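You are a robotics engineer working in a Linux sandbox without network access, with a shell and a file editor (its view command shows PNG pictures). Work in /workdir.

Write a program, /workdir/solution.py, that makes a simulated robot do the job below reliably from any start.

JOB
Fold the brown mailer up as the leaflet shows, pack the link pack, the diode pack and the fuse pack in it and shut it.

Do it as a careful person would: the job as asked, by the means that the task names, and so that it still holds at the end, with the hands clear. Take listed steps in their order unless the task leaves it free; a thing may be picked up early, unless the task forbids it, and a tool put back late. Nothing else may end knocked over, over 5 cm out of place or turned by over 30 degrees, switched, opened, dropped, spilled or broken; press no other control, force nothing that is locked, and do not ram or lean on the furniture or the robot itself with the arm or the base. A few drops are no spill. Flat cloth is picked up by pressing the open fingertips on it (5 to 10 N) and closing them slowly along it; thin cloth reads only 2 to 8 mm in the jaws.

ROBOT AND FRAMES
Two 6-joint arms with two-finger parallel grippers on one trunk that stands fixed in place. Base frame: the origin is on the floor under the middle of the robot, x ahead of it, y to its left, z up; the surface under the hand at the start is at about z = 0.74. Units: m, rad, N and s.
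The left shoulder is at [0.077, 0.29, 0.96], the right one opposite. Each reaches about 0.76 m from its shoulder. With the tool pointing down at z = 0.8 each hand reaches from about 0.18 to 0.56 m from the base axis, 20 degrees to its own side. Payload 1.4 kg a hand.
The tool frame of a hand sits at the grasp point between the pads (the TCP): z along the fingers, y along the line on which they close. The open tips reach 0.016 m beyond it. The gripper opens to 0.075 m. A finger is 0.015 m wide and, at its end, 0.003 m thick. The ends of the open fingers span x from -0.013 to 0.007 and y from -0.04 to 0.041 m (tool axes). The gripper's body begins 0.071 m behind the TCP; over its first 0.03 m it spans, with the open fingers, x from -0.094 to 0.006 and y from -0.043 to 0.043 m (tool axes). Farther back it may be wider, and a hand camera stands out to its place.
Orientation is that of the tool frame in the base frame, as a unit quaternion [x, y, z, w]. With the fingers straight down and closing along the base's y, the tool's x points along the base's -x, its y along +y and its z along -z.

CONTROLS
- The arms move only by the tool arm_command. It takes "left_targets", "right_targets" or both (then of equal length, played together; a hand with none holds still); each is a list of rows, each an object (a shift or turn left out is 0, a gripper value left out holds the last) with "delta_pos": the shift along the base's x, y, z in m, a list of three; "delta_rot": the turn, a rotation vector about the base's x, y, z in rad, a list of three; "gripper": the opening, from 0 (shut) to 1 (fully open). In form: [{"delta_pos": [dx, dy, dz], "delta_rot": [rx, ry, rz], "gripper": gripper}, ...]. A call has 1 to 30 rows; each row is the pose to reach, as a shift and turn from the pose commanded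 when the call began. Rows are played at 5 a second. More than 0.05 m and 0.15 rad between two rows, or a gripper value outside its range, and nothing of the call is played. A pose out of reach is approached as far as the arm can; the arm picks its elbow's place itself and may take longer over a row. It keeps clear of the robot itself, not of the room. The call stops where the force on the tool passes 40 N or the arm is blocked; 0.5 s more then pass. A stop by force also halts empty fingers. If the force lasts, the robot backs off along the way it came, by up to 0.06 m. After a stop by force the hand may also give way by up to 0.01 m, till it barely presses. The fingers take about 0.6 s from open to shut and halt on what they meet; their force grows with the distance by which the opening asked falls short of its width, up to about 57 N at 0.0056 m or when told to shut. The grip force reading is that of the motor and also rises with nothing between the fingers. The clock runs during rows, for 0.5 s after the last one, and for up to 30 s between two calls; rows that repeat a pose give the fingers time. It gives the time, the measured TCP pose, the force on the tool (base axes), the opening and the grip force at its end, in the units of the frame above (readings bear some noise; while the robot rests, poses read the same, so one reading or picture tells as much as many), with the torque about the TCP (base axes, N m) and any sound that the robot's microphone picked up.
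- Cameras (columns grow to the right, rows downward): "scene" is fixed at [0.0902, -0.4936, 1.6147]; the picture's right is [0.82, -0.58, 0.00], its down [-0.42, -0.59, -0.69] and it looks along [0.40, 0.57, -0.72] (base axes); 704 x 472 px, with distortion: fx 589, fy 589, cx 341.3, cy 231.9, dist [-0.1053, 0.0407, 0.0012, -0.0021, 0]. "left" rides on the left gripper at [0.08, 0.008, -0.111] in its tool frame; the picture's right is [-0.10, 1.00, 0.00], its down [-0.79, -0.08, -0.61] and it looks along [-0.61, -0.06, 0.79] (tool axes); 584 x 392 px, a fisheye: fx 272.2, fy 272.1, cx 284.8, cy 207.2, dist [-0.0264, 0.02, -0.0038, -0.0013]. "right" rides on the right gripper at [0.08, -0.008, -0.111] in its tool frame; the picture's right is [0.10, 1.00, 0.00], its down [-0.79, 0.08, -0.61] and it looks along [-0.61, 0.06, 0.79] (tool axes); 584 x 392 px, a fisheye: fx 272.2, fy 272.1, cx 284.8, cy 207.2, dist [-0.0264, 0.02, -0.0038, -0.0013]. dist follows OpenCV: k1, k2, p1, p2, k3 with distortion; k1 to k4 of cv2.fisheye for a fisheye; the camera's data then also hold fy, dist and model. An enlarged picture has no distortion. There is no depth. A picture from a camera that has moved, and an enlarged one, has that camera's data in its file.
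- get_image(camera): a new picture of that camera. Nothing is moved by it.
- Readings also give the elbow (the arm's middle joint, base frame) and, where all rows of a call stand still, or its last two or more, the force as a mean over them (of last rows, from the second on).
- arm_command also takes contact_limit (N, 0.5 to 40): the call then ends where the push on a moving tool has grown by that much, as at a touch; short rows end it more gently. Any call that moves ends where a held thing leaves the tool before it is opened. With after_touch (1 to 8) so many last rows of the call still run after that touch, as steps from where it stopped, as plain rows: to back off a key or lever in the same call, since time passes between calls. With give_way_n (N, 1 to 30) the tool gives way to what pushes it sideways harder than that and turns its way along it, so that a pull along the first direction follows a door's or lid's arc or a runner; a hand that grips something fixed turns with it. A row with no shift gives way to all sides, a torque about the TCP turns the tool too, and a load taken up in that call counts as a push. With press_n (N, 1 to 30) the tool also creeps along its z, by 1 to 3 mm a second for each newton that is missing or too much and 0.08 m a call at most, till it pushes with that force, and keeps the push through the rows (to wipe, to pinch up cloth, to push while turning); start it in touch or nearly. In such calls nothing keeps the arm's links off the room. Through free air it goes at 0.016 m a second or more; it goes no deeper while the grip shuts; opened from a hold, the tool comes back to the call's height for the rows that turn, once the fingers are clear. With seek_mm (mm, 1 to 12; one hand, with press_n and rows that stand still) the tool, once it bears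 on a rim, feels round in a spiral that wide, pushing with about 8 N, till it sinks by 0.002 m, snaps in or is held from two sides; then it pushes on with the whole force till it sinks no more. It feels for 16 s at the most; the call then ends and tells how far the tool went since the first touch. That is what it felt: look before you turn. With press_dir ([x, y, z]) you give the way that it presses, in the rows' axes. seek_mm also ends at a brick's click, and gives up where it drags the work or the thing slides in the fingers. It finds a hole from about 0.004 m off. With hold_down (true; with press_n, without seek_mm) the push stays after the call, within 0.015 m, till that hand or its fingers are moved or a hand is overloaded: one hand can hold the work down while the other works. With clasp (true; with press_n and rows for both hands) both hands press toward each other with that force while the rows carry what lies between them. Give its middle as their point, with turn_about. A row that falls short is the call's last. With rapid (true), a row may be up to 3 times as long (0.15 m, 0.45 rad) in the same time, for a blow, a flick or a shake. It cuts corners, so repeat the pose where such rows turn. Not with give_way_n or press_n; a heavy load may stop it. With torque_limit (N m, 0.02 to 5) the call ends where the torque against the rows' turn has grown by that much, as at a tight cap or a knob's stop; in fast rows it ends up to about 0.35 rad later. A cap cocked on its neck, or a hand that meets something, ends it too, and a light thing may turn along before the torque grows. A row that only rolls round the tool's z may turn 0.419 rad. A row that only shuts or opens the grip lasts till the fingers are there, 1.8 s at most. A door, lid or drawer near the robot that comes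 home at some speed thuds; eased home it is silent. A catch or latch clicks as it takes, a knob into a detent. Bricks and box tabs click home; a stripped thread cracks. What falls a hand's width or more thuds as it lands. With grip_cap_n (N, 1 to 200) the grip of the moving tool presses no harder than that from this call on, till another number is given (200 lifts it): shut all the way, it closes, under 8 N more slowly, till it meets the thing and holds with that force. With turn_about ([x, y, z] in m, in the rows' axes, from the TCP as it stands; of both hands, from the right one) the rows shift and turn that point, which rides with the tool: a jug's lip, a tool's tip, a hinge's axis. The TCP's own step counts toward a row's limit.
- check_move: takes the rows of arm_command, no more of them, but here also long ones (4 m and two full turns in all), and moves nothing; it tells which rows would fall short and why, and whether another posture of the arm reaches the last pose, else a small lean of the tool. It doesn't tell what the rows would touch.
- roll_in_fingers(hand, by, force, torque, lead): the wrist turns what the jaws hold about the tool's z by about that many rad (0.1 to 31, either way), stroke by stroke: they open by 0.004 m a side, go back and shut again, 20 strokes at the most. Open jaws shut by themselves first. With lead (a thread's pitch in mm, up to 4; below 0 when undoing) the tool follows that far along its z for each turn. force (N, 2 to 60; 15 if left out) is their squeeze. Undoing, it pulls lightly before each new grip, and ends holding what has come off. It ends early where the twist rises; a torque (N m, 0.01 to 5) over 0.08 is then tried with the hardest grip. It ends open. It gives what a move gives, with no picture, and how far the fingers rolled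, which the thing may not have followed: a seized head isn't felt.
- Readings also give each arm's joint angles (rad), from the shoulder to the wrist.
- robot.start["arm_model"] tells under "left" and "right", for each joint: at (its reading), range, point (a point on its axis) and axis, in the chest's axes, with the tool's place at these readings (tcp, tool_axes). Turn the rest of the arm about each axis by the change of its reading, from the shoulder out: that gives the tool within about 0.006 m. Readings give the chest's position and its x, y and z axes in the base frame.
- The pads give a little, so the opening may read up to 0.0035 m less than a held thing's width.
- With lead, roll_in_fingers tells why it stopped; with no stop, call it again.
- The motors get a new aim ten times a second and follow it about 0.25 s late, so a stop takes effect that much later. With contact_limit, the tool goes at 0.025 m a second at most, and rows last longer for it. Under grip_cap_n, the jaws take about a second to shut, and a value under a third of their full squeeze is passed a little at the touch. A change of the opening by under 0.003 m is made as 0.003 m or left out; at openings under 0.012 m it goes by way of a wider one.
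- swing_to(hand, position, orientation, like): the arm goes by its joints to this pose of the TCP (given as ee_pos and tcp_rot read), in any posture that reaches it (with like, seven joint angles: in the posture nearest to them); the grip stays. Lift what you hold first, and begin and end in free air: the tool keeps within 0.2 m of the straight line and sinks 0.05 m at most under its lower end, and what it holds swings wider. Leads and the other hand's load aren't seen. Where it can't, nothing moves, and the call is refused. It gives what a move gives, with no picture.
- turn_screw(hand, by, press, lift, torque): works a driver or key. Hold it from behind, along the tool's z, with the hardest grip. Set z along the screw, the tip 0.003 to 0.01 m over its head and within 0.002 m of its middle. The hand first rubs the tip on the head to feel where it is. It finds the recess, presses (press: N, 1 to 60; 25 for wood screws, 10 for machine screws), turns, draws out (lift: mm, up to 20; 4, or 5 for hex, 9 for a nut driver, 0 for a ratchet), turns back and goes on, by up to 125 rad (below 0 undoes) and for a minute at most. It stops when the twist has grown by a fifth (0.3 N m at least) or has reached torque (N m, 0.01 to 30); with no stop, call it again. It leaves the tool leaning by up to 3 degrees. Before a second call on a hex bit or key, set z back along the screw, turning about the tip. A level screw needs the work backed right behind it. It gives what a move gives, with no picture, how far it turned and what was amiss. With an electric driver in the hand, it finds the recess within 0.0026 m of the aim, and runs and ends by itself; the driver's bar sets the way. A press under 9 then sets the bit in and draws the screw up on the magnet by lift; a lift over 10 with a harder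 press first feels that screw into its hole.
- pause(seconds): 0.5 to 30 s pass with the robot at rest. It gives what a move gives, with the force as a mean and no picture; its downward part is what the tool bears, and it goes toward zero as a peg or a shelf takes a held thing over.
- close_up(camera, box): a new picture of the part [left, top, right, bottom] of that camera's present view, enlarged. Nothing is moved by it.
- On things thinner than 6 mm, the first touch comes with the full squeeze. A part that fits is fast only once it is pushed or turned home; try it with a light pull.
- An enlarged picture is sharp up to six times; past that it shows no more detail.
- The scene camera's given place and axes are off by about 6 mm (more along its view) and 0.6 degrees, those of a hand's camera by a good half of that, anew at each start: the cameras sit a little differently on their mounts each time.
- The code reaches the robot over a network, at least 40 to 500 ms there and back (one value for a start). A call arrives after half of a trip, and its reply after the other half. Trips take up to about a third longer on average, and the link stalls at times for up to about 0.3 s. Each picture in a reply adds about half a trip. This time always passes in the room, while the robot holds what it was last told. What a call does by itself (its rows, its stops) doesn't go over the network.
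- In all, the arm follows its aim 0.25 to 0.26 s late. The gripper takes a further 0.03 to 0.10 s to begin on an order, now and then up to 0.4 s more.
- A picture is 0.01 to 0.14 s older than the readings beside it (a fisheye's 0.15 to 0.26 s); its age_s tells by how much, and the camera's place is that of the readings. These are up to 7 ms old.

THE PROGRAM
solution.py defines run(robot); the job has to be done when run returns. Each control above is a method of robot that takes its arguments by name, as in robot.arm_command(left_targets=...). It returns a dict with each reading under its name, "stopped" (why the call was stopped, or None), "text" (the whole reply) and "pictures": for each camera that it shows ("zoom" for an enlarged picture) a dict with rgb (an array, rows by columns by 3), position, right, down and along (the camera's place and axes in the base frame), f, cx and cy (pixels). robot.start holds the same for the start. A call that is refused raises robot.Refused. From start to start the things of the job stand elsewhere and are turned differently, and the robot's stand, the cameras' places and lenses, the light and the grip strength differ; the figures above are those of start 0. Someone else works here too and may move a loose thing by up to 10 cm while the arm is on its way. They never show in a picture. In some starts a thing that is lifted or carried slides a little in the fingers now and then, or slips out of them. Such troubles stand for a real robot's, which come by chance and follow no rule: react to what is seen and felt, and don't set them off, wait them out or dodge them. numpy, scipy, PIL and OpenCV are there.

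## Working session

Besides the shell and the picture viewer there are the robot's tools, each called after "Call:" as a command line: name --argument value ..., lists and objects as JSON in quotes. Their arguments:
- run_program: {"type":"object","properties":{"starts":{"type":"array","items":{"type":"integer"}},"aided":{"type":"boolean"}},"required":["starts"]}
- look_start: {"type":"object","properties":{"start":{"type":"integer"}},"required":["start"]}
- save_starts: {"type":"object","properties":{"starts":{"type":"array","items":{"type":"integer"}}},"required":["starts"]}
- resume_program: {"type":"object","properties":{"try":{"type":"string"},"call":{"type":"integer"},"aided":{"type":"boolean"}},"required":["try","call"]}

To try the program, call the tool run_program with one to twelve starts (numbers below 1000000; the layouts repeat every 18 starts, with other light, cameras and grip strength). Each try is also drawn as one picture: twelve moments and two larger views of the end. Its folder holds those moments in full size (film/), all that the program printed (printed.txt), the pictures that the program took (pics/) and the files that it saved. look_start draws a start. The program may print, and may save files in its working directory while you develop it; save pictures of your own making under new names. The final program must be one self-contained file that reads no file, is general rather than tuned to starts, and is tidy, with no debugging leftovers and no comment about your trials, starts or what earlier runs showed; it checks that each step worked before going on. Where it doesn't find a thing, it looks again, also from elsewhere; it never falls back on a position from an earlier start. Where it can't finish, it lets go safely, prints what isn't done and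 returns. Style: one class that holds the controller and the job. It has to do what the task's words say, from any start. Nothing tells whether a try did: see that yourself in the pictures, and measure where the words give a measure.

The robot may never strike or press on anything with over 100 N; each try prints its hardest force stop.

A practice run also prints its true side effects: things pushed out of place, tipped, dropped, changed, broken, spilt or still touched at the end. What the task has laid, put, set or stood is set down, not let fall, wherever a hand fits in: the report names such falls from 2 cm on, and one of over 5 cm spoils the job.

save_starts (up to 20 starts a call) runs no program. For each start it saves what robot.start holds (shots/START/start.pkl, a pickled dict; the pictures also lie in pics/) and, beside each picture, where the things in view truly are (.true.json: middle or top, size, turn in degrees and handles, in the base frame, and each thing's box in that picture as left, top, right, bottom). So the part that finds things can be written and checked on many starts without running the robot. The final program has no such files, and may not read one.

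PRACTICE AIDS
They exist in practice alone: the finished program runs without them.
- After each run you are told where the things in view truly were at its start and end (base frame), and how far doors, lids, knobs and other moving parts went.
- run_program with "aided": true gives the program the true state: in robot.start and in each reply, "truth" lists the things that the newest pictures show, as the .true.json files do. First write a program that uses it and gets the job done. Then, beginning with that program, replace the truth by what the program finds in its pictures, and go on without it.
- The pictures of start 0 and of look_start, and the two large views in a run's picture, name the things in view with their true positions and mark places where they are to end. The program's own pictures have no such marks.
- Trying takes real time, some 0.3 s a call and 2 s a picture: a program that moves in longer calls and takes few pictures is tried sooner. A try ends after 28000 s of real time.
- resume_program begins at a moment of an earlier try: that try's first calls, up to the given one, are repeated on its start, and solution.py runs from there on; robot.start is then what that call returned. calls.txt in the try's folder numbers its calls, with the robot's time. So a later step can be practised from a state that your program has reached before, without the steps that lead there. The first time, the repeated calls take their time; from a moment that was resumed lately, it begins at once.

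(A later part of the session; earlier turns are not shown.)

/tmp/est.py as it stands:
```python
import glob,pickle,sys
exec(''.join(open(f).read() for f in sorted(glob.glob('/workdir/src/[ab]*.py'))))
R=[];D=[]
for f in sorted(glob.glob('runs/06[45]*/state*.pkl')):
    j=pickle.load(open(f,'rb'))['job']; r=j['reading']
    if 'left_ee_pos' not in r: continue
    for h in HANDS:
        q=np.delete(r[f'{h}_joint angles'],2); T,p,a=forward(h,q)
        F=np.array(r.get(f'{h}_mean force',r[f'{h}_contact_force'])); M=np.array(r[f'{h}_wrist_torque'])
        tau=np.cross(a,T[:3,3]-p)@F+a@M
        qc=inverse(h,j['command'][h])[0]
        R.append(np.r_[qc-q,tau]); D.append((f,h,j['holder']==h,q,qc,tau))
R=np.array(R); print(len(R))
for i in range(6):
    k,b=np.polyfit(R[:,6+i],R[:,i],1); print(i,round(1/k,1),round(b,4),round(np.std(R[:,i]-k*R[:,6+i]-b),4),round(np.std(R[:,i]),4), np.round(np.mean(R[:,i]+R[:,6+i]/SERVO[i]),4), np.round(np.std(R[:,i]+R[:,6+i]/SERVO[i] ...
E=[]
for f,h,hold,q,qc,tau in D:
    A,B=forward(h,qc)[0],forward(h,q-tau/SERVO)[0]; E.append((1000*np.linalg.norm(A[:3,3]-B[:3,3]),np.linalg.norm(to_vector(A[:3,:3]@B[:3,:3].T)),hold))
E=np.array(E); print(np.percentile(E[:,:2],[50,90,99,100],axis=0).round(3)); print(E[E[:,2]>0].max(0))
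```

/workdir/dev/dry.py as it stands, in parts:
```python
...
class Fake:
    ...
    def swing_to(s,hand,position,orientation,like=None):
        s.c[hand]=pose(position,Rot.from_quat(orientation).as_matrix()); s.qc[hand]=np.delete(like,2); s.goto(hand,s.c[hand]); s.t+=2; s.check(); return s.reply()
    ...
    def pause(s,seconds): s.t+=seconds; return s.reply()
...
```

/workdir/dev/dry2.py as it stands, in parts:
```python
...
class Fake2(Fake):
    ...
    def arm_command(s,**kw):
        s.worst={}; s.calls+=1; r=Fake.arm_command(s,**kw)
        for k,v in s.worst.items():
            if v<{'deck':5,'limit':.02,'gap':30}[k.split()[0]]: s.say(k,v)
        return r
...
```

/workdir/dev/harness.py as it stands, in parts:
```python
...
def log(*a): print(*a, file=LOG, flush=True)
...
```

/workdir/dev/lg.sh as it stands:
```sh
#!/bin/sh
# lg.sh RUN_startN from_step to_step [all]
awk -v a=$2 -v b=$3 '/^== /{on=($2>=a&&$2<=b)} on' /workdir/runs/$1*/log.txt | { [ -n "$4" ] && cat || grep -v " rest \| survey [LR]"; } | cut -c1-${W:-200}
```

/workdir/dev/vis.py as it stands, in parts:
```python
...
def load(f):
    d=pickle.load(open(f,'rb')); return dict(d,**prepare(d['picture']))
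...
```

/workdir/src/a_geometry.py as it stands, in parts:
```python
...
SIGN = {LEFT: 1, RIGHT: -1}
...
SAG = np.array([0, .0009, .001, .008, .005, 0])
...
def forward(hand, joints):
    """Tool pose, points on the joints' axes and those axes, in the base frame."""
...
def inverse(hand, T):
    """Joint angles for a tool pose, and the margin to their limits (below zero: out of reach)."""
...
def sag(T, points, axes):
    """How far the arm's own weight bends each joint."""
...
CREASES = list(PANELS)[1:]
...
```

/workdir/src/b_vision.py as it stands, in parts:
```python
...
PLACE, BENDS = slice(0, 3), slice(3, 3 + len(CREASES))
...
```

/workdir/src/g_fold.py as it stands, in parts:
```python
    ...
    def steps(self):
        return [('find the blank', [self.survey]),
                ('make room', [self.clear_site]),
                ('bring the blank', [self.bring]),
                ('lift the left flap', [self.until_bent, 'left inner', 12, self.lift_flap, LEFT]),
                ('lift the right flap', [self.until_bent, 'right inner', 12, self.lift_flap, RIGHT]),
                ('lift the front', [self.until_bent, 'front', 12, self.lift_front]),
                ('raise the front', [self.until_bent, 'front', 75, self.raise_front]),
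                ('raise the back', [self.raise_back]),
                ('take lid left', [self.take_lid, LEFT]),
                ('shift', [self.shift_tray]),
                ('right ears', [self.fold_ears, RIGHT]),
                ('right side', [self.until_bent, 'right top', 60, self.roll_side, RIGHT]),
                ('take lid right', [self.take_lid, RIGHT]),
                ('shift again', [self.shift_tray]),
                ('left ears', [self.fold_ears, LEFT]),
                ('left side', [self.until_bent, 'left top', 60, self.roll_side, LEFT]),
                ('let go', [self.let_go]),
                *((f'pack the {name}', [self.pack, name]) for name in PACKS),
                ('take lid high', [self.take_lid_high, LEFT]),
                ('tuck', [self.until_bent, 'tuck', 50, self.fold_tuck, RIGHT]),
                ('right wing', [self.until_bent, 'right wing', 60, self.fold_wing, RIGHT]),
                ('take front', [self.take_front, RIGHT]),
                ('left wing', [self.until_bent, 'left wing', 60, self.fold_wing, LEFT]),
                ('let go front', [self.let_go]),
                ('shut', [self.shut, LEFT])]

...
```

```bash
cd /workdir; cat >> /tmp/est.py <<'E'
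print('--')
for use in ('contact_force',):
  X_=[];Y_=[]
  for f in sorted(glob.glob('runs/06[45]*/state*.pkl')):
    j=pickle.load(open(f,'rb'))['job']; r=j['reading']
    if 'left_ee_pos' not in r or r['t']==0: continue
    for h in HANDS:
        q=np.delete(r[f'{h}_joint angles'],2); T,p,a=forward(h,q)
        F=np.array(r[f'{h}_{use}']); M=np.array(r[f'{h}_wrist_torque'])
        tau=np.cross(a,T[:3,3]-p)@F+a@M; qc=inverse(h,j['command'][h])[0]
        X_.append(np.r_[tau,sag(T,p,a)/np.maximum(SAG,1e-9)]); Y_.append(np.r_[qc-q,int(f.split('start')[1].split('/')[0]),SIGN[h]])
  X_=np.array(X_);Y_=np.array(Y_)
  for i in range(6):
    A=np.c_[X_[:,i],X_[:,6+i],np.ones(len(X_))]; c=np.linalg.lstsq(A,Y_[:,i],rcond=None)[0]; res=Y_[:,i]-A@c
    print(i,round(1/c[0],1),c[1:].round(4),res.std().round(4),np.abs(res).max().round(3), [round(res[(Y_[:,6]==s)&(Y_[:,7]==k)].mean(),3) for s in (0,3,5,12) for k in (1,-1)])
E
python3 /tmp/est.py | sed -n '/--/,$p' | sed 's/np.float64//g'
```

```text
--
0 -77.7 [ 0.     -0.0018] 0.0047 0.014 [(-0.001), (0.001), (-0.0), (0.0), (-0.002), (0.004), (-0.001), (-0.0)]
1 -82.3 [ 0.002  -0.0258] 0.0084 0.024 [(0.007), (-0.004), (0.001), (-0.002), (0.009), (-0.007), (0.003), (-0.005)]
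2 -76.3 [-0.0032  0.0122] 0.0062 0.021 [(-0.001), (0.003), (-0.0), (0.0), (0.004), (-0.002), (-0.001), (0.002)]
3 -30.8 [-0.1335  0.0794] 0.0402 0.21 [(-0.001), (-0.007), (-0.006), (0.005), (-0.005), (-0.003), (-0.009), (0.005)]
4 -18.9 [ 0.2561 -0.0055] 0.0217 0.087 [(-0.015), (0.012), (-0.003), (0.008), (-0.008), (0.018), (-0.004), (0.001)]
5 -10.4 [0.     0.0019] 0.009 0.027 [(-0.001), (0.003), (-0.004), (0.002), (-0.003), (0.006), (-0.002), (0.001)]
```

```bash
cd /workdir; cat > solution.py <<'E'
def run(robot):
    f=open('t.txt','w')
    def p(n,r): print(n,r['t'],r['stopped'],r['right_ee_pos'],r['right_tcp_rot'],r['right_contact_force'],r['right_grip_width'],r['left_ee_pos'],r['left_contact_force'],file=f,flush=True)
    p('start',robot.start)
    p('pause',robot.pause(seconds=1)); p('pause',robot.pause(seconds=2))
    p('left',robot.arm_command(left_targets=[{}]*3))
    p('right',robot.arm_command(right_targets=[{}]*3))
    r=robot.arm_command(right_targets=[dict(delta_pos=[0,0,.04]),dict(delta_pos=[0,0,.08])]+[dict(delta_pos=[0,0,.08])]*2); p('up',r)
    q=r['right_joint angles']; P=[r['right_ee_pos'][0],r['right_ee_pos'][1],r['right_ee_pos'][2]+.02]
    r=robot.swing_to(hand='right',position=P,orientation=r['right_tcp_rot'],like=q); print(P,file=f); p('swing',r)
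    p('zero',robot.arm_command(right_targets=[{}]*3))
    r=robot.swing_to(hand='right',position=P,orientation=r['right_tcp_rot'],like=q); p('swing',r)
E
```

```text
(no output)
```

Call:
resume_program --try "065_start0" --call 66

```text
start 0: the program ran to its end; ended at 138 s after 8 calls; force stops 0; side effects: none; picture: runs/070_start0/film.png
truly, at the start (base frame, m): brown mailer middle [0.42, 0.045, 0.741], turned -96.0 degrees; link pack middle [0.505, -0.244, 0.748], turned 4.0 degrees; brown mailer inside top [0.424, 0.045, 0.743], turned -96.0 degrees; diode pack middle [0.607, -0.185, 0.748], turned 57.0 degrees; fuse pack middle [0.552, 0.317, 0.748], turned -154.0 degrees; brown mailer left front ear middle [0.346, 0.178, 0.741], turned to -0.0 degrees (shut 90.0, open 0.0); brown mailer front wall middle [0.332, 0.054, 0.741], turned to 0.0 degrees (shut 90.0, open 0.0); brown mailer left outer wall middle [0.434, 0.181, 0.741], turned to -0.0 degrees (shut 90.0, open 0.0); brown mailer left wall top middle [0.438, 0.216, 0.741], turned to 0.0 degrees (shut 90.0, open 0.0); brown mailer left inner wall middle [0.441, 0.251, 0.741], turned to 0.0 degrees (shut 90.0, open 0.0); brown mailer right front ear middle [0.321, -0.07, 0.741], turned to -0.0 degrees (shut 90.0, open 0.0); two-stud strip middle [0.36, -0.405, 0.745], turned -5.0 degrees; brown mailer left back ear middle [0.52, 0.161, 0.741], turned to 0.0 degrees (shut 90.0, open 0.0); brown mailer back wall middle [0.509, 0.036, 0.741], turned to -0.0 degrees (shut 90.0, open 0.0); brown mailer right outer wall middle [0.407, -0.09, 0.741], turned to -0.0 degrees (shut 90.0, open 0.0); three-stud strip middle [0.4, -0.35, 0.745], turned 1.0 degrees
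truly, at the end (base frame, m): brown mailer middle [0.372, 0.068, 0.742], turned -91.0 degrees; link pack middle [0.505, -0.244, 0.748], turned 4.0 degrees; brown mailer inside top [0.376, 0.068, 0.743], turned -91.0 degrees; diode pack middle [0.608, -0.24, 0.748], turned 56.0 degrees; fuse pack middle [0.552, 0.317, 0.748], turned -154.0 degrees; brown mailer right front ear middle [0.283, -0.056, 0.742], turned to 0.1 degrees (shut 90.0, open 0.0); brown mailer front wall middle [0.283, 0.069, 0.742], turned to 0.3 degrees (shut 90.0, open 0.0); brown mailer right outer wall middle [0.371, -0.068, 0.742], turned to 0.6 degrees (shut 90.0, open 0.0); brown mailer right wall top middle [0.37, -0.104, 0.742], turned to -0.1 degrees (shut 90.0, open 0.0); brown mailer left inner wall middle [0.374, 0.273, 0.753], turned to 21.1 degrees (shut 90.0, open 0.0); brown mailer right inner wall middle [0.37, -0.137, 0.754], turned to 21.2 degrees (shut 90.0, open 0.0); brown mailer left wall top middle [0.374, 0.24, 0.742], turned to -0.4 degrees (shut 90.0, open 0.0); brown mailer right back ear middle [0.458, -0.058, 0.742], turned to 0.0 degrees (shut 90.0, open 0.0); brown mailer left front ear middle [0.286, 0.194, 0.742], turned to 0.1 degrees (shut 90.0, open 0.0); brown mailer back wall middle [0.461, 0.067, 0.742], turned to -0.0 degrees (shut 90.0, open 0.0); brown mailer left outer wall middle [0.373, 0.204, 0.742], turned to 0.2 degrees (shut 90.0, open 0.0)
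truly, parts that move: brown mailer left front ear turns from 90 (shut) to 0 (open) degrees: -0 at the start, -0 to 0.1 on the way, 0.1 at the end; brown mailer front wall turns from 90 (shut) to 0 (open) degrees: 0 at the start, 0 to 0.3 on the way, 0.3 at the end; brown mailer left outer wall turns from 90 (shut) to 0 (open) degrees: -0 at the start, -0 to 0.3 on the way, 0.2 at the end; brown mailer left wall top turns from 90 (shut) to 0 (open) degrees: 0 at the start, -0.4 to 0 on the way, -0.4 at the end; brown mailer left inner wall turns from 90 (shut) to 0 (open) degrees: 0 at the start, 0 to 21.1 on the way, 21.1 at the end; brown mailer right front ear turns from 90 (shut) to 0 (open) degrees: -0 at the start, -0 to 0.1 on the way, 0.1 at the end; brown mailer left back ear turns from 90 (shut) to 0 (open) degrees: 0 at the start, 0 to 0 on the way, 0 at the end; brown mailer back wall turns from 90 (shut) to 0 (open) degrees: -0 at the start, -0.1 to -0 on the way, -0 at the end
```

```bash
cd /workdir; cat runs/070_start0/t.txt
```

```text
start 125.7 None [0.3218, 0.0066, 0.7572] [-0.628, 0.689, 0.346, -0.103] [-0.2, -0.7, 14.9] 0.0016 [0.3199, 0.2781, 0.8999] [2.5, -0.2, 0.1]
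pause 127.9 None [0.3205, 0.0068, 0.7606] [-0.625, 0.689, 0.351, -0.105] [-0.5, 0.9, 2.4] 0.0 [0.3198, 0.278, 0.8998] [-0.3, -0.3, 0.2]
pause 130.6 None [0.3205, 0.0068, 0.7607] [-0.625, 0.689, 0.351, -0.105] [-0.2, -0.2, 2.0] 0.0 [0.3198, 0.278, 0.8998] [0.2, -0.3, -0.4]
left 131.9 None [0.3205, 0.0068, 0.7607] [-0.625, 0.689, 0.351, -0.105] [-0.6, -0.2, 1.5] 0.0 [0.3198, 0.278, 0.8998] [0.8, -0.5, 0.4]
right 133.3 None [0.3205, 0.0068, 0.7607] [-0.625, 0.689, 0.351, -0.105] [0.3, -1.3, 0.9] 0.0 [0.3198, 0.278, 0.8998] [-0.1, -0.8, 0.7]
up 134.8 None [0.3202, 0.0058, 0.8283] [-0.626, 0.689, 0.351, -0.105] [-0.9, -1.0, -2.0] 0.0 [0.3198, 0.278, 0.8998] [0.1, -0.7, -0.3]
[0.3202, 0.0058, 0.8483]
swing 136.0 None [0.3179, 0.004, 0.8344] [-0.622, 0.691, 0.351, -0.114] [-0.7, -1.7, -2.6] 0.0 [0.3198, 0.278, 0.8998] [0.6, -0.5, -0.4]
zero 137.3 None [0.3169, 0.003, 0.8352] [-0.622, 0.69, 0.352, -0.117] [-2.1, -1.1, -2.5] 0.0 [0.3198, 0.278, 0.8998] [0.0, -0.6, 0.6]
swing 138.3 None [0.3198, 0.0052, 0.8423] [-0.622, 0.69, 0.351, -0.113] [-4.2, -2.6, -1.1] 0.0 [0.3198, 0.278, 0.8998] [-0.1, -0.4, -0.7]
```

```bash
cd /workdir; for s in 12 5 3; do W=175 dev/lg.sh 065_start$s 11 11 | sed 's/ lw=[-0-9]*//; s/ rw=[-0-9]*//; s/ tuck=[-0-9]*//; s/ lfe=[-0-9]*//; s/ li=[-0-9]*//; s/ lo=[-0-9]*//;s/ t[0-9]* [a-z_]* / /' | head -$([ $s = 12 ] && echo 26 || echo 22) | cut -c1-135; done
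```

```text
== 11 right side call 143 t 289
  144 R(1,238,52)e(-2,-1,-3)g0.0f[-6,0,1] box(1,2)-0 back=91 lid=-2 ri=21
  145 R(-3,246,2)e(-5,2,-3)g0.0f[1,0,2] box(1,2)-0 back=91 lid=-2 ri=21
  146 R(7,155,91)e(-8,12,-8)g20.0f[5,2,0] box(1,2)-0 back=89 rfe=85 rbe=85 ro=42 rt=13 ri=52
  147 R(18,92,82)e(-3,-11,0)g75.1f[-4,4,4] box(1,2)-0 back=89 rfe=89 rbe=89 ro=88 rt=12 ri=55
  148 R(22,83,65)e(1,-2,-4)g48.7f[1,0,5] box(1,2)-0 front=86 back=89 rfe=90 rbe=90 ro=90 rt=13 ri=80
  149 R(24,85,55)e(3,-0,-3)g41.8f[-4,4,3] box(1,2)-0 front=86 back=89 rfe=90 rbe=90 ro=90 rt=10 ri=102
  150 R(24,90,43)e(3,-1,3)g27.0f[-5,6,4] box(1,2)-0 front=86 back=89 rfe=90 rbe=90 ro=90 rt=10 ri=134
  151 R(25,93,39)e(4,-3,8)g18.6f[-7,6,7] box(1,2)-0 front=86 back=89 rfe=90 rbe=90 ro=90 rt=23 ri=136
  152 R(26,95,38)e(5,-5,12)g16.5f[-6,5,8] box(1,2)-0 front=86 back=89 rfe=90 rbe=90 ro=90 rt=33 ri=131
  153 R(28,99,21)e(7,-1,10)g11.6f[-1,0,17] box(1,2)-0 front=86 back=89 rfe=90 rbe=90 ro=90 rt=53 ri=123
  154 R(27,101,19)e(6,1,8)g9.0f[-3,-1,21] box(1,2)-0 front=86 back=89 rfe=90 rbe=90 ro=90 rt=59 ri=120
  155 R(25,104,16)e(4,4,5)g9.0f[-2,1,26] box(1,2)-0 front=86 back=89 rfe=90 rbe=90 ro=90 rt=61 ri=119
  156 R(20,100,22)e(-1,-0,-4)g9.0f[2,-2,-9] box(-7,2)-1 tilt2 front=86 back=89 rfe=90 rbe=90 ro=90 rt=61 ri=119
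  157 R(21,100,18)e(-0,0,7)g9.0f[-5,1,19] box(-6,1)-0 front=86 back=89 lid=-2 rfe=90 rbe=90 ro=90 rt=61 ri=118
  158 R(21,101,18)e(-0,1,7)g9.0f[-5,2,25] box(-6,1)-0 front=86 back=89 lid=-2 rfe=90 rbe=90 ro=90 rt=62 ri=117
  159 R(18,104,12)e(-3,4,1)g9.0f[-5,1,29] box(-6,1)-0 front=86 back=89 lid=-2 rfe=90 rbe=90 ro=90 rt=64 ri=116
  160 R(18,99,20)e(-3,-1,-6)g9.0f[1,0,-8] box(-9,1)-1 tilt1 front=86 back=89 lid=-1 rfe=90 rbe=90 ro=90 rt=63 ri=117
  161 R(19,100,18)e(-2,0,7)g9.0f[-6,3,20] box(-8,1)-0 front=86 back=89 lid=-1 rfe=90 rbe=90 ro=90 rt=64 ri=116
  162 R(18,102,15)e(-3,2,4)g9.0f[-6,3,28] box(-8,1)-0 front=86 back=89 lid=-1 rfe=90 rbe=90 ro=90 rt=67 ri=113
  163 R(16,103,12)e(-5,3,1)g9.0f[-5,1,28] box(-8,1)-0 front=86 back=89 lid=-1 rfe=90 rbe=90 ro=90 rt=68 ri=112
  164 R(17,98,12)e(-4,-2,4)g18.6f[-5,1,29] box(-8,1)-0 front=86 back=89 lid=-1 rfe=89 rbe=90 ro=89 rt=76 ri=95
  165 R(22,99,99)e(1,-1,2)g25.5f[-2,0,-4] box(-8,1)-0 back=88 lid=-1 rfe=85 rbe=85 ro=52 rt=41 ri=75
  LOC v34 [0.375 0.06  1.201] 0.2s 0.94 off(0,2)-0.4 lid=-1/4/-4 rt=41/31! ri=75/44!
  168 L(55,87,99)e(-6,4,-7)g2.3f[6,-1,12] box(0,2)-0 back=90 lid=-1 rt=41 ri=75
  169 R(1,240,52)e(-2,1,-3)g0.0f[-5,0,1] box(0,2)-0 back=90 lid=-1 ro=51 rt=41 ri=75
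== 11 right side call 163 t 364
  164 R(1,246,48)e(-1,7,-7)g0.0f[-5,1,1] box(-2,0)-0 back=88 ri=21
  165 R(-1,251,0)e(-4,7,-5)g0.0f[0,0,2] box(-2,0)-0 back=88 ri=21
  166 R(12,143,102)e(-3,-0,3)g20.1f[1,2,2] box(-1,0)-0 back=88 rfe=87 rbe=85 ro=53 rt=10 ri=43
  167 R(17,94,83)e(-4,-9,1)g75.1f[-4,3,3] box(-2,0)-0 back=88 rfe=89 rbe=89 ro=87 rt=12 ri=52
  168 R(20,86,67)e(-1,0,-1)g42.8f[1,1,4] box(-2,0)-0 front=86 back=88 rfe=90 rbe=90 ro=90 rt=13 ri=77
  169 R(22,85,60)e(1,-0,1)g42.8f[-4,5,4] box(-2,0)-0 front=86 back=88 rfe=90 rbe=90 ro=90 rt=13 ri=90
  170 R(24,90,41)e(3,-0,0)g28.2f[-4,5,4] box(-2,0)-0 front=86 back=88 rfe=90 rbe=90 ro=90 rt=9 ri=135
  171 R(24,92,37)e(3,-3,6)g20.1f[-5,6,6] box(-2,0)-0 front=86 back=88 rfe=90 rbe=90 ro=90 rt=22 ri=136
  172 R(26,95,36)e(5,-5,10)g18.0f[-5,6,7] box(-2,0)-0 front=86 back=88 rfe=90 rbe=90 ro=90 rt=30 ri=132
  173 R(28,99,19)e(7,-1,8)g11.2f[-1,-1,16] box(-2,0)-0 front=86 back=88 rfe=90 rbe=90 ro=90 rt=52 ri=124
  174 R(27,101,17)e(6,1,6)g8.5f[-3,0,24] box(-2,0)-0 front=86 back=88 rfe=90 rbe=90 ro=90 rt=59 ri=121
  175 R(25,104,12)e(4,4,1)g8.8f[-4,2,28] box(-2,0)-0 front=86 back=88 rfe=90 rbe=90 ro=90 rt=60 ri=120
  176 R(23,99,22)e(2,-1,-4)g8.8f[1,-2,-8] box(-5,1)-1 tilt1 front=86 back=88 lid=2 rfe=90 rbe=90 ro=90 rt=60 ri=119
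  177 R(22,98,18)e(1,-2,7)g8.8f[-4,2,18] box(-4,1)-1 front=86 back=88 rfe=90 rbe=90 ro=90 rt=60 ri=119
  178 R(21,99,17)e(0,-1,6)g8.8f[-7,2,26] box(-4,1)-1 front=86 back=88 rfe=90 rbe=90 ro=90 rt=61 ri=119
  179 R(19,102,12)e(-2,2,1)g8.8f[-6,2,28] box(-4,1)-1 front=86 back=88 rfe=90 rbe=90 ro=90 rt=61 ri=118
  180 R(22,100,21)e(1,0,-5)g8.8f[1,-2,-8] box(-6,0)-1 tilt1 front=86 back=88 lid=1 rfe=90 rbe=90 ro=90 rt=61 ri=119
  181 R(21,100,17)e(-0,0,6)g8.8f[-5,2,18] box(-6,-1)-1 front=86 back=88 rfe=90 rbe=90 ro=90 rt=61 ri=119
  182 R(21,101,16)e(-0,1,5)g8.8f[-7,4,25] box(-6,-1)-1 front=86 back=88 rfe=90 rbe=90 ro=90 rt=61 ri=118
  183 R(18,102,12)e(-3,2,1)g8.8f[-5,3,28] box(-6,-1)-1 front=86 back=88 rfe=90 rbe=90 ro=90 rt=62 ri=118
  184 R(19,99,12)e(-2,-1,4)g17.7f[-5,-1,26] box(-6,-1)-1 front=86 back=88 rfe=89 rbe=89 ro=89 rt=75 ri=96
== 11 right side call 152 t 318
  153 R(1,242,52)e(-1,4,-3)g0.0f[-5,0,1] box(2,1)0 back=92 lid=-2 ro=-1 ri=22
  154 R(-4,243,2)e(-6,-1,-3)g0.0f[1,-1,2] box(2,1)0 back=92 lid=-2 ro=-1 ri=22
  155 R(7,159,90)e(-8,16,-9)g19.6f[2,6,2] box(3,3)1 back=90 lid=2 rfe=87 rbe=85 ro=40 rt=12 ri=48
  156 R(14,112,70)e(-7,9,-12)g75.0f[-4,7,4] box(2,11)1 back=89 lid=2 rfe=87 rbe=80 ro=24 rt=10 ri=91
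  157 R(19,96,58)e(-2,11,-11)g42.9f[0,2,4] box(2,11)1 back=89 lid=2 rfe=87 rbe=86 ro=24 rt=8 ri=132
  158 R(18,92,50)e(-3,7,-8)g42.9f[-3,5,2] box(2,11)1 front=84 back=89 lid=2 rfe=87 rbe=85 ro=21 rt=8 ri=141
  159 R(18,85,38)e(-3,-6,-3)g27.9f[-4,5,3] box(2,11)1 front=84 back=89 lid=1 rfe=87 rbe=84 ro=18 rt=7 ri=151
  160 R(23,85,34)e(2,-10,3)g19.0f[-2,4,2] box(2,11)1 front=84 back=89 lid=1 rfe=87 rbe=85 ro=13 rt=3 ri=122
  161 R(19,93,24)e(-2,-7,-2)g2.7f[-1,1,1] box(1,10)1 front=84 back=89 lid=1 rfe=87 rbe=88 ro=14 rt=1 ri=84
  162 R(17,93,18)e(-4,-7,7)g2.9f[-6,1,19] box(1,10)1 front=84 back=92 lid=-3 rfe=88 rbe=88 ro=14 rt=1 ri=84
  163 R(18,94,11)e(-3,-6,0)g2.9f[-4,0,21] box(1,10)1 front=84 back=92 lid=-3 rfe=88 rbe=89 ro=14 rt=1 ri=84
  164 R(16,96,9)e(-5,-4,-2)g2.9f[-4,-1,24] box(1,10)1 front=84 back=92 lid=-3 rfe=88 rbe=89 ro=14 rt=1 ri=84
  165 R(12,94,16)e(-9,-6,-10)g2.9f[0,-2,-8] box(-5,9)-1 front=84 back=90 rfe=86 rbe=86 ro=14 rt=1 ri=84
  166 R(14,95,10)e(-7,-5,-1)g2.9f[-4,0,15] box(-3,8)0 front=84 back=92 lid=-3 rfe=87 rbe=88 ro=14 rt=1 ri=84
  167 R(14,95,9)e(-7,-5,-2)g2.9f[-5,2,21] box(-3,8)0 front=84 back=92 lid=-3 rfe=87 rbe=88 ro=14 rt=1 ri=84
  168 R(13,96,7)e(-8,-4,-4)g2.9f[-4,1,26] box(-3,8)0 front=84 back=92 lid=-3 rfe=87 rbe=88 ro=14 rt=1 ri=84
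  169 R(9,96,15)e(-12,-4,-11)g2.7f[1,-2,-9] box(-9,7)-1 tilt1 front=85 back=90 lid=-1 rfe=86 rbe=86 ro=14 rt=1 ri=84
  170 R(13,97,10)e(-8,-3,-1)g2.7f[-4,2,17] box(-6,5)1 front=85 back=92 lid=-4 rfe=88 rbe=89 ro=14 rt=1 ri=84
  171 R(12,97,9)e(-9,-3,-2)g2.7f[-5,3,23] box(-6,5)1 front=85 back=92 lid=-4 rfe=88 rbe=89 ro=14 rt=1 ri=84
  172 R(11,99,6)e(-10,-1,-5)g2.7f[-4,1,26] box(-6,5)1 front=85 back=92 lid=-4 rfe=88 rbe=89 ro=14 rt=1 ri=84
  173 R(19,94,8)e(-2,-6,-0)g17.5f[-1,0,21] box(-6,5)1 front=92 back=92 lid=-4 rfe=85 rbe=86 ro=8 rt=1 ri=83
```

```bash
cd /workdir; grep -l "click" runs/0[0-5]*/*.txt 2>/dev/null | tr '\n' ' '; grep -n -A32 "^def lock\|^def relock" dev/chain.py | cut -c1-210 | head -60
```

```text
runs/044_start0/printed.txt runs/044_start0/text.txt runs/046_start0/printed.txt runs/046_start0/text.txt runs/049_start0/printed.txt runs/049_start0/text.txt 130:def lock(s,h,free=True):
131-    k=K[h]; c=h[0]
132-    def W(z,g,F): T=across([.021,k*.1,z],0,44); return T,g,np.r_[-F*Z,np.cross(T[:3,:3]@[.005,0,-.087],-F*Z)]
133-    T,_,f=vee(h,90,255,.041,4,44,X=.021); s.move(**{h:(T,.22,f)},step=.006,hold=0,grip_cap_n=12); ok=''
134-    for i in range(3):
135-        s.move(**{h:W(.026,0,0)},hold=4,grip_cap_n=12+2*i); s.tell('closed',[h])
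136-        if real(s) and s.r[h+'_grip_width']>.022: raise SystemExit
137-        for F in(10,16,21):
138-            s.move(**{h:W(.011,0,F)},step=.006,hold=2); ok=heard(s); s.tell('p%d'%F,[h]); print(ok,s.r[h+'_contact_force'])
139-            if 'click' in ok: break
140-        if 'click' in ok or not real(s): break
141-    s.move(**{h:W(.008,.24,19)},hold=4); s.tell('seat',[h]); print(heard(s),s.r[h+'_contact_force'])
142-    if free: T=W(.012,0,0)[0]; s.move(**{h:[(T,.35,np.zeros(6)),(up(T,.02),.35),(up(T,.085),.35)]},step=.025); s.tell('free',[h])
143-    s.ang.update({c+'ow':90,c+'wt':90,c+'iw':90}); s.held=()
144:def relock(s,h):
145-    k=K[h]; c=h[0]; R=lambda y,z,w=.075:across([.021,k*y,z],-k*30,44,np.array([.001,-k*w/2,.016])); V=lambda psi,r,ty:vee(h,90,psi,r,ty,44,X=.021)
146-    s.held=(c+'ow',c+'wt',c+'iw',c+'fe',c+'be'); s.move(**{h:[(R(.115,.125),1),(R(.115,.092),1)]},step=.025,hold=0)
147-    s.move(**{h:[(R(.085,.083),1,[0,-k*1.,0]),(R(.055,.083),1,[0,-k*2.5,0]),(R(.072,.074,.044),.044/.075,[0,-k*3.5,0])]},step=.006,hold=2); s.tell('up',[h]); check(s,**{c+'ow':84})
148-    s.move(**{h:[V(208,.036,22),V(220,.037,19),V(232,.038,15)]},step=.004,hold=0,grip_cap_n=12); s.tell('230',[h]); lock(s,h)
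149-def frontear(s,h,top=150,secs=4):
150-    n=h[0]+'fe'; E=lambda t:sided(h,face(frames({'fw':86,'rfe':t})['rfe'],-96,-131,-14)); f=lambda t:frames({'fw':86,n:t})[n][:3,2]*(.4+.007*t)
151-    S=pose(ap(E(-8),TIP)-ap(E(32),TIP))@E(32); s.ang[n]=-12
152-    s.travel(**{h:(up(S,.06),.55)}); s.move(**{h:S},step=.02,hold=0); s.held=(n,)
153-    s.move(**{h:[(S,.2),(blend(S,E(32),.5),0),(E(32),0)]},hold=2,grip_cap_n=200); s.tell('eargrip',[h])
154-    s.move(**{h:[(E(t),0,f(t)) for t in np.linspace(40,top,7)]},step=.012,turn=.13,hold=int(secs*5)); s.tell('ear',[h]); s.ang[n]=85
155-    s.move(**{h:[(E(120),0,f(120)*.4),(E(88),0,0*Z),(E(88),.25),(E(88),.25),(up(E(88),.045),.25)]},step=.02,turn=.14,hold=0); s.tell('rest',[h]); s.held=()
156-def straighten(s,h,V=18,H=2.5):
157-    if not real(s): return
158-    F0=frames({'bw':now(s,'bw'),'lid':now(s,'lid')})['lid']; F1=frames({'bw':88,'lid':2})['lid']; T=here(s,h); s.B=s.B
159-    s.move(**{h:(F1@inv(F0)@T,0,[-H,0,-V])}); s.tell('straight',[h])
160-
161-def letgo(s,h):
162-    k=K[h]; U=here(s,h); s.held=('llw','rlw','lid'); s.move(**{h:(U,0,np.zeros(6))},hold=0)
163-    s.move(**{h:[(U,.5)]*3+[(pose([0,k*.055,.08])@U,.5)]},step=.025,hold=0); s.held=()
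164-def park(h): return hand([-.05,K[h]*.21,.14],-K[h]*20,25,-K[h]*10)
165-def pack(s,h,name,Y,ty,w):
166-    t=s.truth[name]; c=t['centre']; k=K[h]
167-    Gs=[pose([c[0],c[1],.74],rz(t['yaw']+fl))@hand([.003,0,.007],0,33,0) for fl in(0,180)]; G=inv(s.B)@min(Gs,key=lambda G:ik(h,G)[1])
168-    via=hand([.02,k*.27,.13],0,30,-k*10); s.travel(**{h:[(via,1),(up(G,.09),1),(up(G,.04),1)]}); s.move(**{h:[up(G,.012),up(G,.005),G]},step=.02,hold=0)
169-    s.move(**{h:(G,0)},hold=4,grip_cap_n=22); s.tell('got',[h]); T=across([.007,Y,.0125+abs(ty)*.0004],ty,33); g=(w+.008)/.075
170-    s.move(**{h:up(G,.04)},step=.02,hold=0); s.travel(**{h:[up(G,.1),via,pose([-.06,k*.15-Y,.115])@T,pose([-.03,-Y*.3,.11])@T]}); s.tell('over',[h])
171-    s.move(**{h:[pose([-.008,-Y*.25,.075])@T,pose([0,-Y*.15,.025])@T,up(T,.008),T]},step=.02,hold=1); s.move(**{h:(T,g)},hold=2); s.tell('put',[h])
172-    s.move(**{h:[up(T,.02),pose([-.008,-Y*.25,.07])@T,pose([-.05,k*.03,.11])@T]},step=.025,hold=0); t=s.truth[name]; print(name,np.round(ap(inv(s.B),t['centre'])*1000),t['yaw'],t['tilt'])
173-def highgrip(s,h,V=12):
174-    k=K[h]; T=lidgrip(h,88,0,188,81,116); s.travel(**{h:[(pose([-.08,k*.09,.04])@T,.6),pose([0,k*.085,.04])@T]}); s.held=(h[0]+'lw','lid')
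175-    s.move(**{h:[back(T,.02),T]},step=.025,hold=0); s.move(**{h:(T,0)},hold=3,grip_cap_n=200); s.move(**{h:(T,0,[0,0,-V])},hold=0); s.tell('lid',[h]); s.held=()
176-def tuckpose(h,t):
```

```bash
cd /workdir; for r in 044 046 049; do echo $r; grep -B12 -A3 "click" runs/${r}_start0/printed.txt | grep -v "^\(heard\|None\| \[\)" | cut -c1-210 | head -24; done
```

```text
044
#73 232 r tip=[4.8 -87.4 17.7] e=[-21.2 -1. -12.5] F=[1.7 0.4 1.5] w=35.8,3.2 box=[-1 1],-1,t0 fw=86 rfe=90 bw=82 row=90 lid=7 rwt=20 riw=131 rbe=90 rlw=6
['right_contact_force: [-3.0, -3.1, 9.4]']
#74 255 r tip=[12.5 -94.9 17.8] e=[-13.5 -0.9 -5.4] F=[0.7 0.2 0.6] w=18.2,4.5 box=[0 1],-1,t0 fw=86 rfe=90 bw=82 row=90 lid=7 rwt=44 riw=125 rbe=90 rlw=6
['right_contact_force: [-6.3, -6.0, 5.4]']
STOPPED stopped in row 4 (right hand): the held thing left the tool; the comma
#76 w13 r tip=[13.3 -101.2 14.9] e=[-12.7 -1.2 -1.1] F=[0.9 -0.1 -1.3] w=11.5,2.6 box=[0 1],-1,t0 fw=86 rfe=90 bw=82 row=90 lid=6 rwt=67 riw=113 rbe=90 rlw=6
['right_contact_force: [-9.6, -6.3, 16.3]']
#78 p12 r tip=[11.9 -99.8 12.2] e=[-14.1 0.2 1.2] F=[2.8 0.7 -5.5] w=11.5,2.6 box=[0 1],-1,t0 fw=86 rfe=90 bw=82 row=90 lid=6 rwt=76 riw=103 rbe=90 rlw=6
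['right_contact_force: [-8.7, -4.2, 26.9]']
#79 p20 r tip=[11.2 -101. 7.7] e=[-14.8 -1. -1.3] F=[3.1 0.2 -8.4] w=9.9,10.3 box=[0 1],-1,t0 fw=86 rfe=90 bw=83 row=90 lid=5 rwt=81 riw=99 rbe=90 rlw=6
['right_contact_force: [-8.3, -4.5, 33.4]', 'heard: click, click']
#82 open r tip=[15.3 -96. 13.5] e=[-10.7 4. 4.5] F=[4.6 1.6 -4.5] w=19.2,1.8 box=[0 1],0,t0 fw=88 rfe=90 bw=86 row=90 lid=1 rwt=92 riw=89 rbe=90 rlw=6
['right_contact_force: [-10.1, -3.5, 16.4]']
046
#54 straight l tip=[54.1 85.3 100.7] e=[-0.6 1.2 -7. ] F=[-2. 1.2 -15.2] w=2.2,57.3 box=[1 0],0,t0 lfe=-13 low=1 lwt=1 lbe=1 bw=88 lid=2 riw=20 rlw=6
#58 ear r tip=[31.3 -70.8 19.9] e=[3.2 4.6 2.9] F=[0.7 0.5 0. ] w=0.0,43.7 box=[-1 1],-1,t0 fw=87 rfe=-13 lbe=1 bw=88 llw=1 lid=2 rwt=-1 riw=20 rbe=153 rlw=6
#59 rest r tip=[29.1 -171.2 81.5] e=[5. -1.2 4.3] F=[-0.8 -0.4 0. ] w=0.0,43.3 box=[-1 1],-1,t0 rfe=-13 lbe=1 bw=88 llw=1 lid=2 rwt=-1 riw=20 rbe=87 rlw=6
#62 eargrip r tip=[-47.2 -128.4 38.7] e=[-4.4 -2.1 -3.4] F=[-0.2 -0.3 3.2] w=1.9,57.4 box=[-3 0],0,t0 fw=86 rfe=32 lbe=1 bw=87 llw=1 lid=3 rwt=-1 riw=20 rbe=87 rlw=6
#64 ear r tip=[-48.8 -68.4 38.8] e=[-5. 4.8 -3.2] F=[-0.8 -0.4 0.8] w=1.9,57.0 box=[-3 0],0,t0 fw=86 rfe=150 bw=87 llw=1 lid=3 rwt=-1 rbe=87 rlw=6
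#65 rest r tip=[-25.3 -97.7 91.1] e=[3.1 3.4 3. ] F=[-0.4 -0.4 0.5] w=18.9,0.0 box=[-3 1],0,t0 fw=86 rfe=87 bw=87 llw=1 lid=3 rwt=-1 rbe=87 rlw=6
#68 106 r tip=[11.6 -140.3 101.7] e=[-3.1 2.8 2.5] F=[1.8 2.4 -2.1] w=19.8,0.0 box=[1 -1],0,t0 rfe=87 bw=87 row=59 lid=3 rwt=10 riw=40 rbe=87 rlw=6
#69 152 r tip=[15.7 -95.3 81.8] e=[-5.3 7.7 0. ] F=[2.7 1.5 -3.4] w=74.9,0.2 box=[1 -1],0,t0 rfe=90 bw=87 row=90 lid=3 rwt=14 riw=51 rbe=90 rlw=6
#70 230 r tip=[18.2 -89.7 31.9] e=[-2.8 -1.2 -4.1] F=[-0.8 -0.3 1.1] w=33.9,1.2 box=[1 0],0,t0 fw=86 rfe=90 bw=87 row=90 lid=3 rwt=11 riw=136 rbe=90 rlw=6
STOPPED stopped in row 9 (right hand): the held thing left the tool; the comma
#72 p12 r tip=[19.4 -98.9 16.8] e=[-1.6 1.1 4.8] F=[2.1 0.7 -6.8] w=12.2,1.6 box=[1 0],0,t0 fw=86 rfe=90 bw=87 row=90 lid=3 rwt=69 riw=108 rbe=90 rlw=6
#73 p17 r tip=[19.3 -100.7 13.7] e=[-1.7 -0.7 4.7] F=[2.5 0.8 -10. ] w=9.3,7.0 box=[1 0],0,t0 fw=88 rfe=90 bw=88 row=90 lid=2 rwt=80 riw=100 rbe=90 rlw=6
#74 free r tip=[19.2 -97. 101. ] e=[-1.8 3. 4. ] F=[-0.4 -0.4 0.2] w=26.2,0.1 box=[1 0],0,t0 rfe=90 bw=88 row=90 lid=2 rwt=81 riw=98 rbe=90 rlw=6
#78 lid r tip=[61.8 -84. 102.4] e=[-2. -1. -4.4] F=[-0.2 -0.2 0.2] w=2.6,57.6 box=[2 -2],2,t0 rfe=90 bw=88 row=90 llw=-3 lid=-1 rwt=81 riw=98 rbe=90 rlw=4
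#80 swap l tip=[63.2 142.2 184.6] e=[4.5 3.9 -3.1] F=[-1.3 0.5 0.9] w=37.4,0.1 r tip=[58.4 -85.5 96.3] e=[-5.4 -2.5 -10.5] F=[-1.3 -0.2 -15.8] w=2.2,57.4 box=[2 -2],2,t0 rfe=90 bw=88 row=90 llw=-1 lid=-2 rwt=81
049
#105 up l tip=[16.7 86.4 60.6] e=[-4.3 -4.6 -2.4] F=[-1.3 0.4 1.8] w=58.2,0.8 box=[0 0],-1,t0 lfe=89 fw=88 low=85 lwt=41 liw=72 bw=89 row=90 llw=-1 rwt=80 riw=99 rlw=3
#106 230 l tip=[18. 92.1 35.6] e=[-3. 1.2 -4.8] F=[-1.1 0. 0.4] w=26.6,1.3 box=[0 0],-1,t0 lfe=90 fw=88 low=89 lwt=54 liw=101 bw=89 row=90 llw=-1 rwt=80 riw=99 rlw=3
#108 closed l tip=[21. 99. 24.9] e=[0. -1. -1.1] F=[0. 0. 0.] w=9.0,14.5 box=[0 0],-1,t0 lfe=90 fw=88 low=90 lwt=62 liw=117 bw=89 row=90 llw=-1 rwt=80 riw=99 rlw=3
#109 p10 l tip=[22.4 98.2 17. ] e=[1.4 -1.8 6. ] F=[1.8 -0.1 -6.4] w=9.3,10.0 box=[1 0],-1,t0 lfe=90 fw=88 low=90 lwt=70 liw=110 bw=89 row=90 llw=-1 rwt=80 riw=99 rlw=3
#110 p16 l tip=[21. 99.5 14.2] e=[-0. -0.5 3.2] F=[1.1 0.2 -8.9] w=9.3,10.6 box=[1 0],-1,t0 lfe=90 fw=88 low=90 lwt=78 liw=102 bw=89 row=90 llw=-1 rwt=80 riw=99 rlw=3
#111 p21 l tip=[16.7 101.8 9.3] e=[-4.3 1.8 -1.7] F=[0.4 0.6 -10.5] w=9.3,10.5 box=[1 0],-1,t0 lfe=90 fw=89 low=90 lwt=80 liw=100 bw=89 row=90 llw=-1 rwt=80 riw=99 rlw=3
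#112 seat l tip=[20. 96.3 10.1] e=[-1. -3.7 2.1] F=[3.1 0.6 -13.4] w=18.2,0.0 box=[1 0],-1,t0 lfe=90 fw=89 low=90 lwt=91 liw=89 bw=89 row=90 llw=-1 rwt=80 riw=99 rlw=3
#113 free l tip=[22.7 96.6 103.1] e=[1.7 -3.4 6.1] F=[-1. 0.3 0.5] w=26.2,0.0 box=[1 0],-1,t0 lfe=90 low=90 lwt=91 liw=88 bw=90 row=90 llw=-1 rwt=80 riw=99 rlw=3
```

```bash
cd /workdir; cat > /tmp/rs.py <<'E'
import re,glob,pickle,numpy as np
for s in (3,5,12,14):
    t=open(glob.glob(f'runs/065_start{s}/log.txt')[0]).read()
    for h in 'LR':
        E=np.array([[int(x) for x in m.split(',')] for l in t.split('\n') if ' rest ' in l for m in re.findall(h+r'\([^)]*\)e\(([^)]*)\)',l)])
        print(s,h,len(E),E.mean(0).round(1),E.std(0).round(1),np.linalg.norm(E,axis=1).max().round(1))
exec(''.join(open(f).read() for f in sorted(glob.glob('/workdir/src/[ab]*.py'))))
for c in ('back','front','right back ear','right front ear','right outer','right top','right inner'):
  D=[]
  for f in sorted(glob.glob('runs/065*/loc*.pkl')):
    L=pickle.load(open(f,'rb')); v=pickle.load(open(f.replace('loc','v'),'rb'))
    if v['angles'].get('back',0)>60 and c in v['fresh'] and abs(v['fresh'][c])>15: D.append((v['fresh'][c],L['after'][BENDS][CREASES.index(c)]))
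  print(c,' '.join(f'{a:.0f}/{b:.0f}' for a,b in D))
E
python3 /tmp/rs.py
```

```text
3 L 5 [2.4 0.  5.4] [0.8 0.9 1. ] 7.7
3 R 13 [ 1.8 -0.7  4.8] [1.7 1.3 1.1] 7.5
5 L 6 [ 1.5 -0.5  4. ] [1.3 1.  2.8] 6.7
5 R 16 [1.8 0.6 3.3] [1.5 2.7 1.6] 7.1
12 L 4 [1.  0.8 5.5] [0.7 0.8 0.9] 7.3
12 R 14 [ 1.4 -0.7  3.9] [1.9 1.6 2.1] 7.7
14 L 9 [ 1.7 -0.2  5.4] [0.7 0.6 0.5] 6.8
14 R 14 [ 0.9 -1.4  4.3] [0.9 0.7 0.7] 5.9
back 86/87 88/89 92/93 87/88 88/88 82/81 92/91 92/91 93/93 72/74 78/79 80/80 78/79 98/97 92/93 88/89 88/87 91/91 89/87 91/91 91/90 86/87 90/90 72/75 93/93 93/94 92/91 92/91 92/93 88/88 90/89 92/93 78/80 92/92 92/92 87/88 91/93 85/86 92/92
front 
right back ear 90/89 90/80 90/90 90/90
right front ear 90/90 90/86 90/86 90/86
right outer 90/93 90/77 90/92 90/93
right top 41/31 37/45 39/9 39/50 90/90 90/90 89/87 88/86 88/85 40/31 37/56 37/40 37/51
right inner 21/21 21/20 21/20 21/20 75/44 69/76 71/100 71/62 21/20 21/20 21/20 21/20 21/20 21/20 21/20 21/20 21/20 89/90 91/80 91/91 91/92 22/21 22/21 22/21 22/21 22/21 22/20 22/20 83/50 82/81 82/78 21/22 21/22 21/22 21/22 21/22 76/45 74/58 74/73 70/60
```

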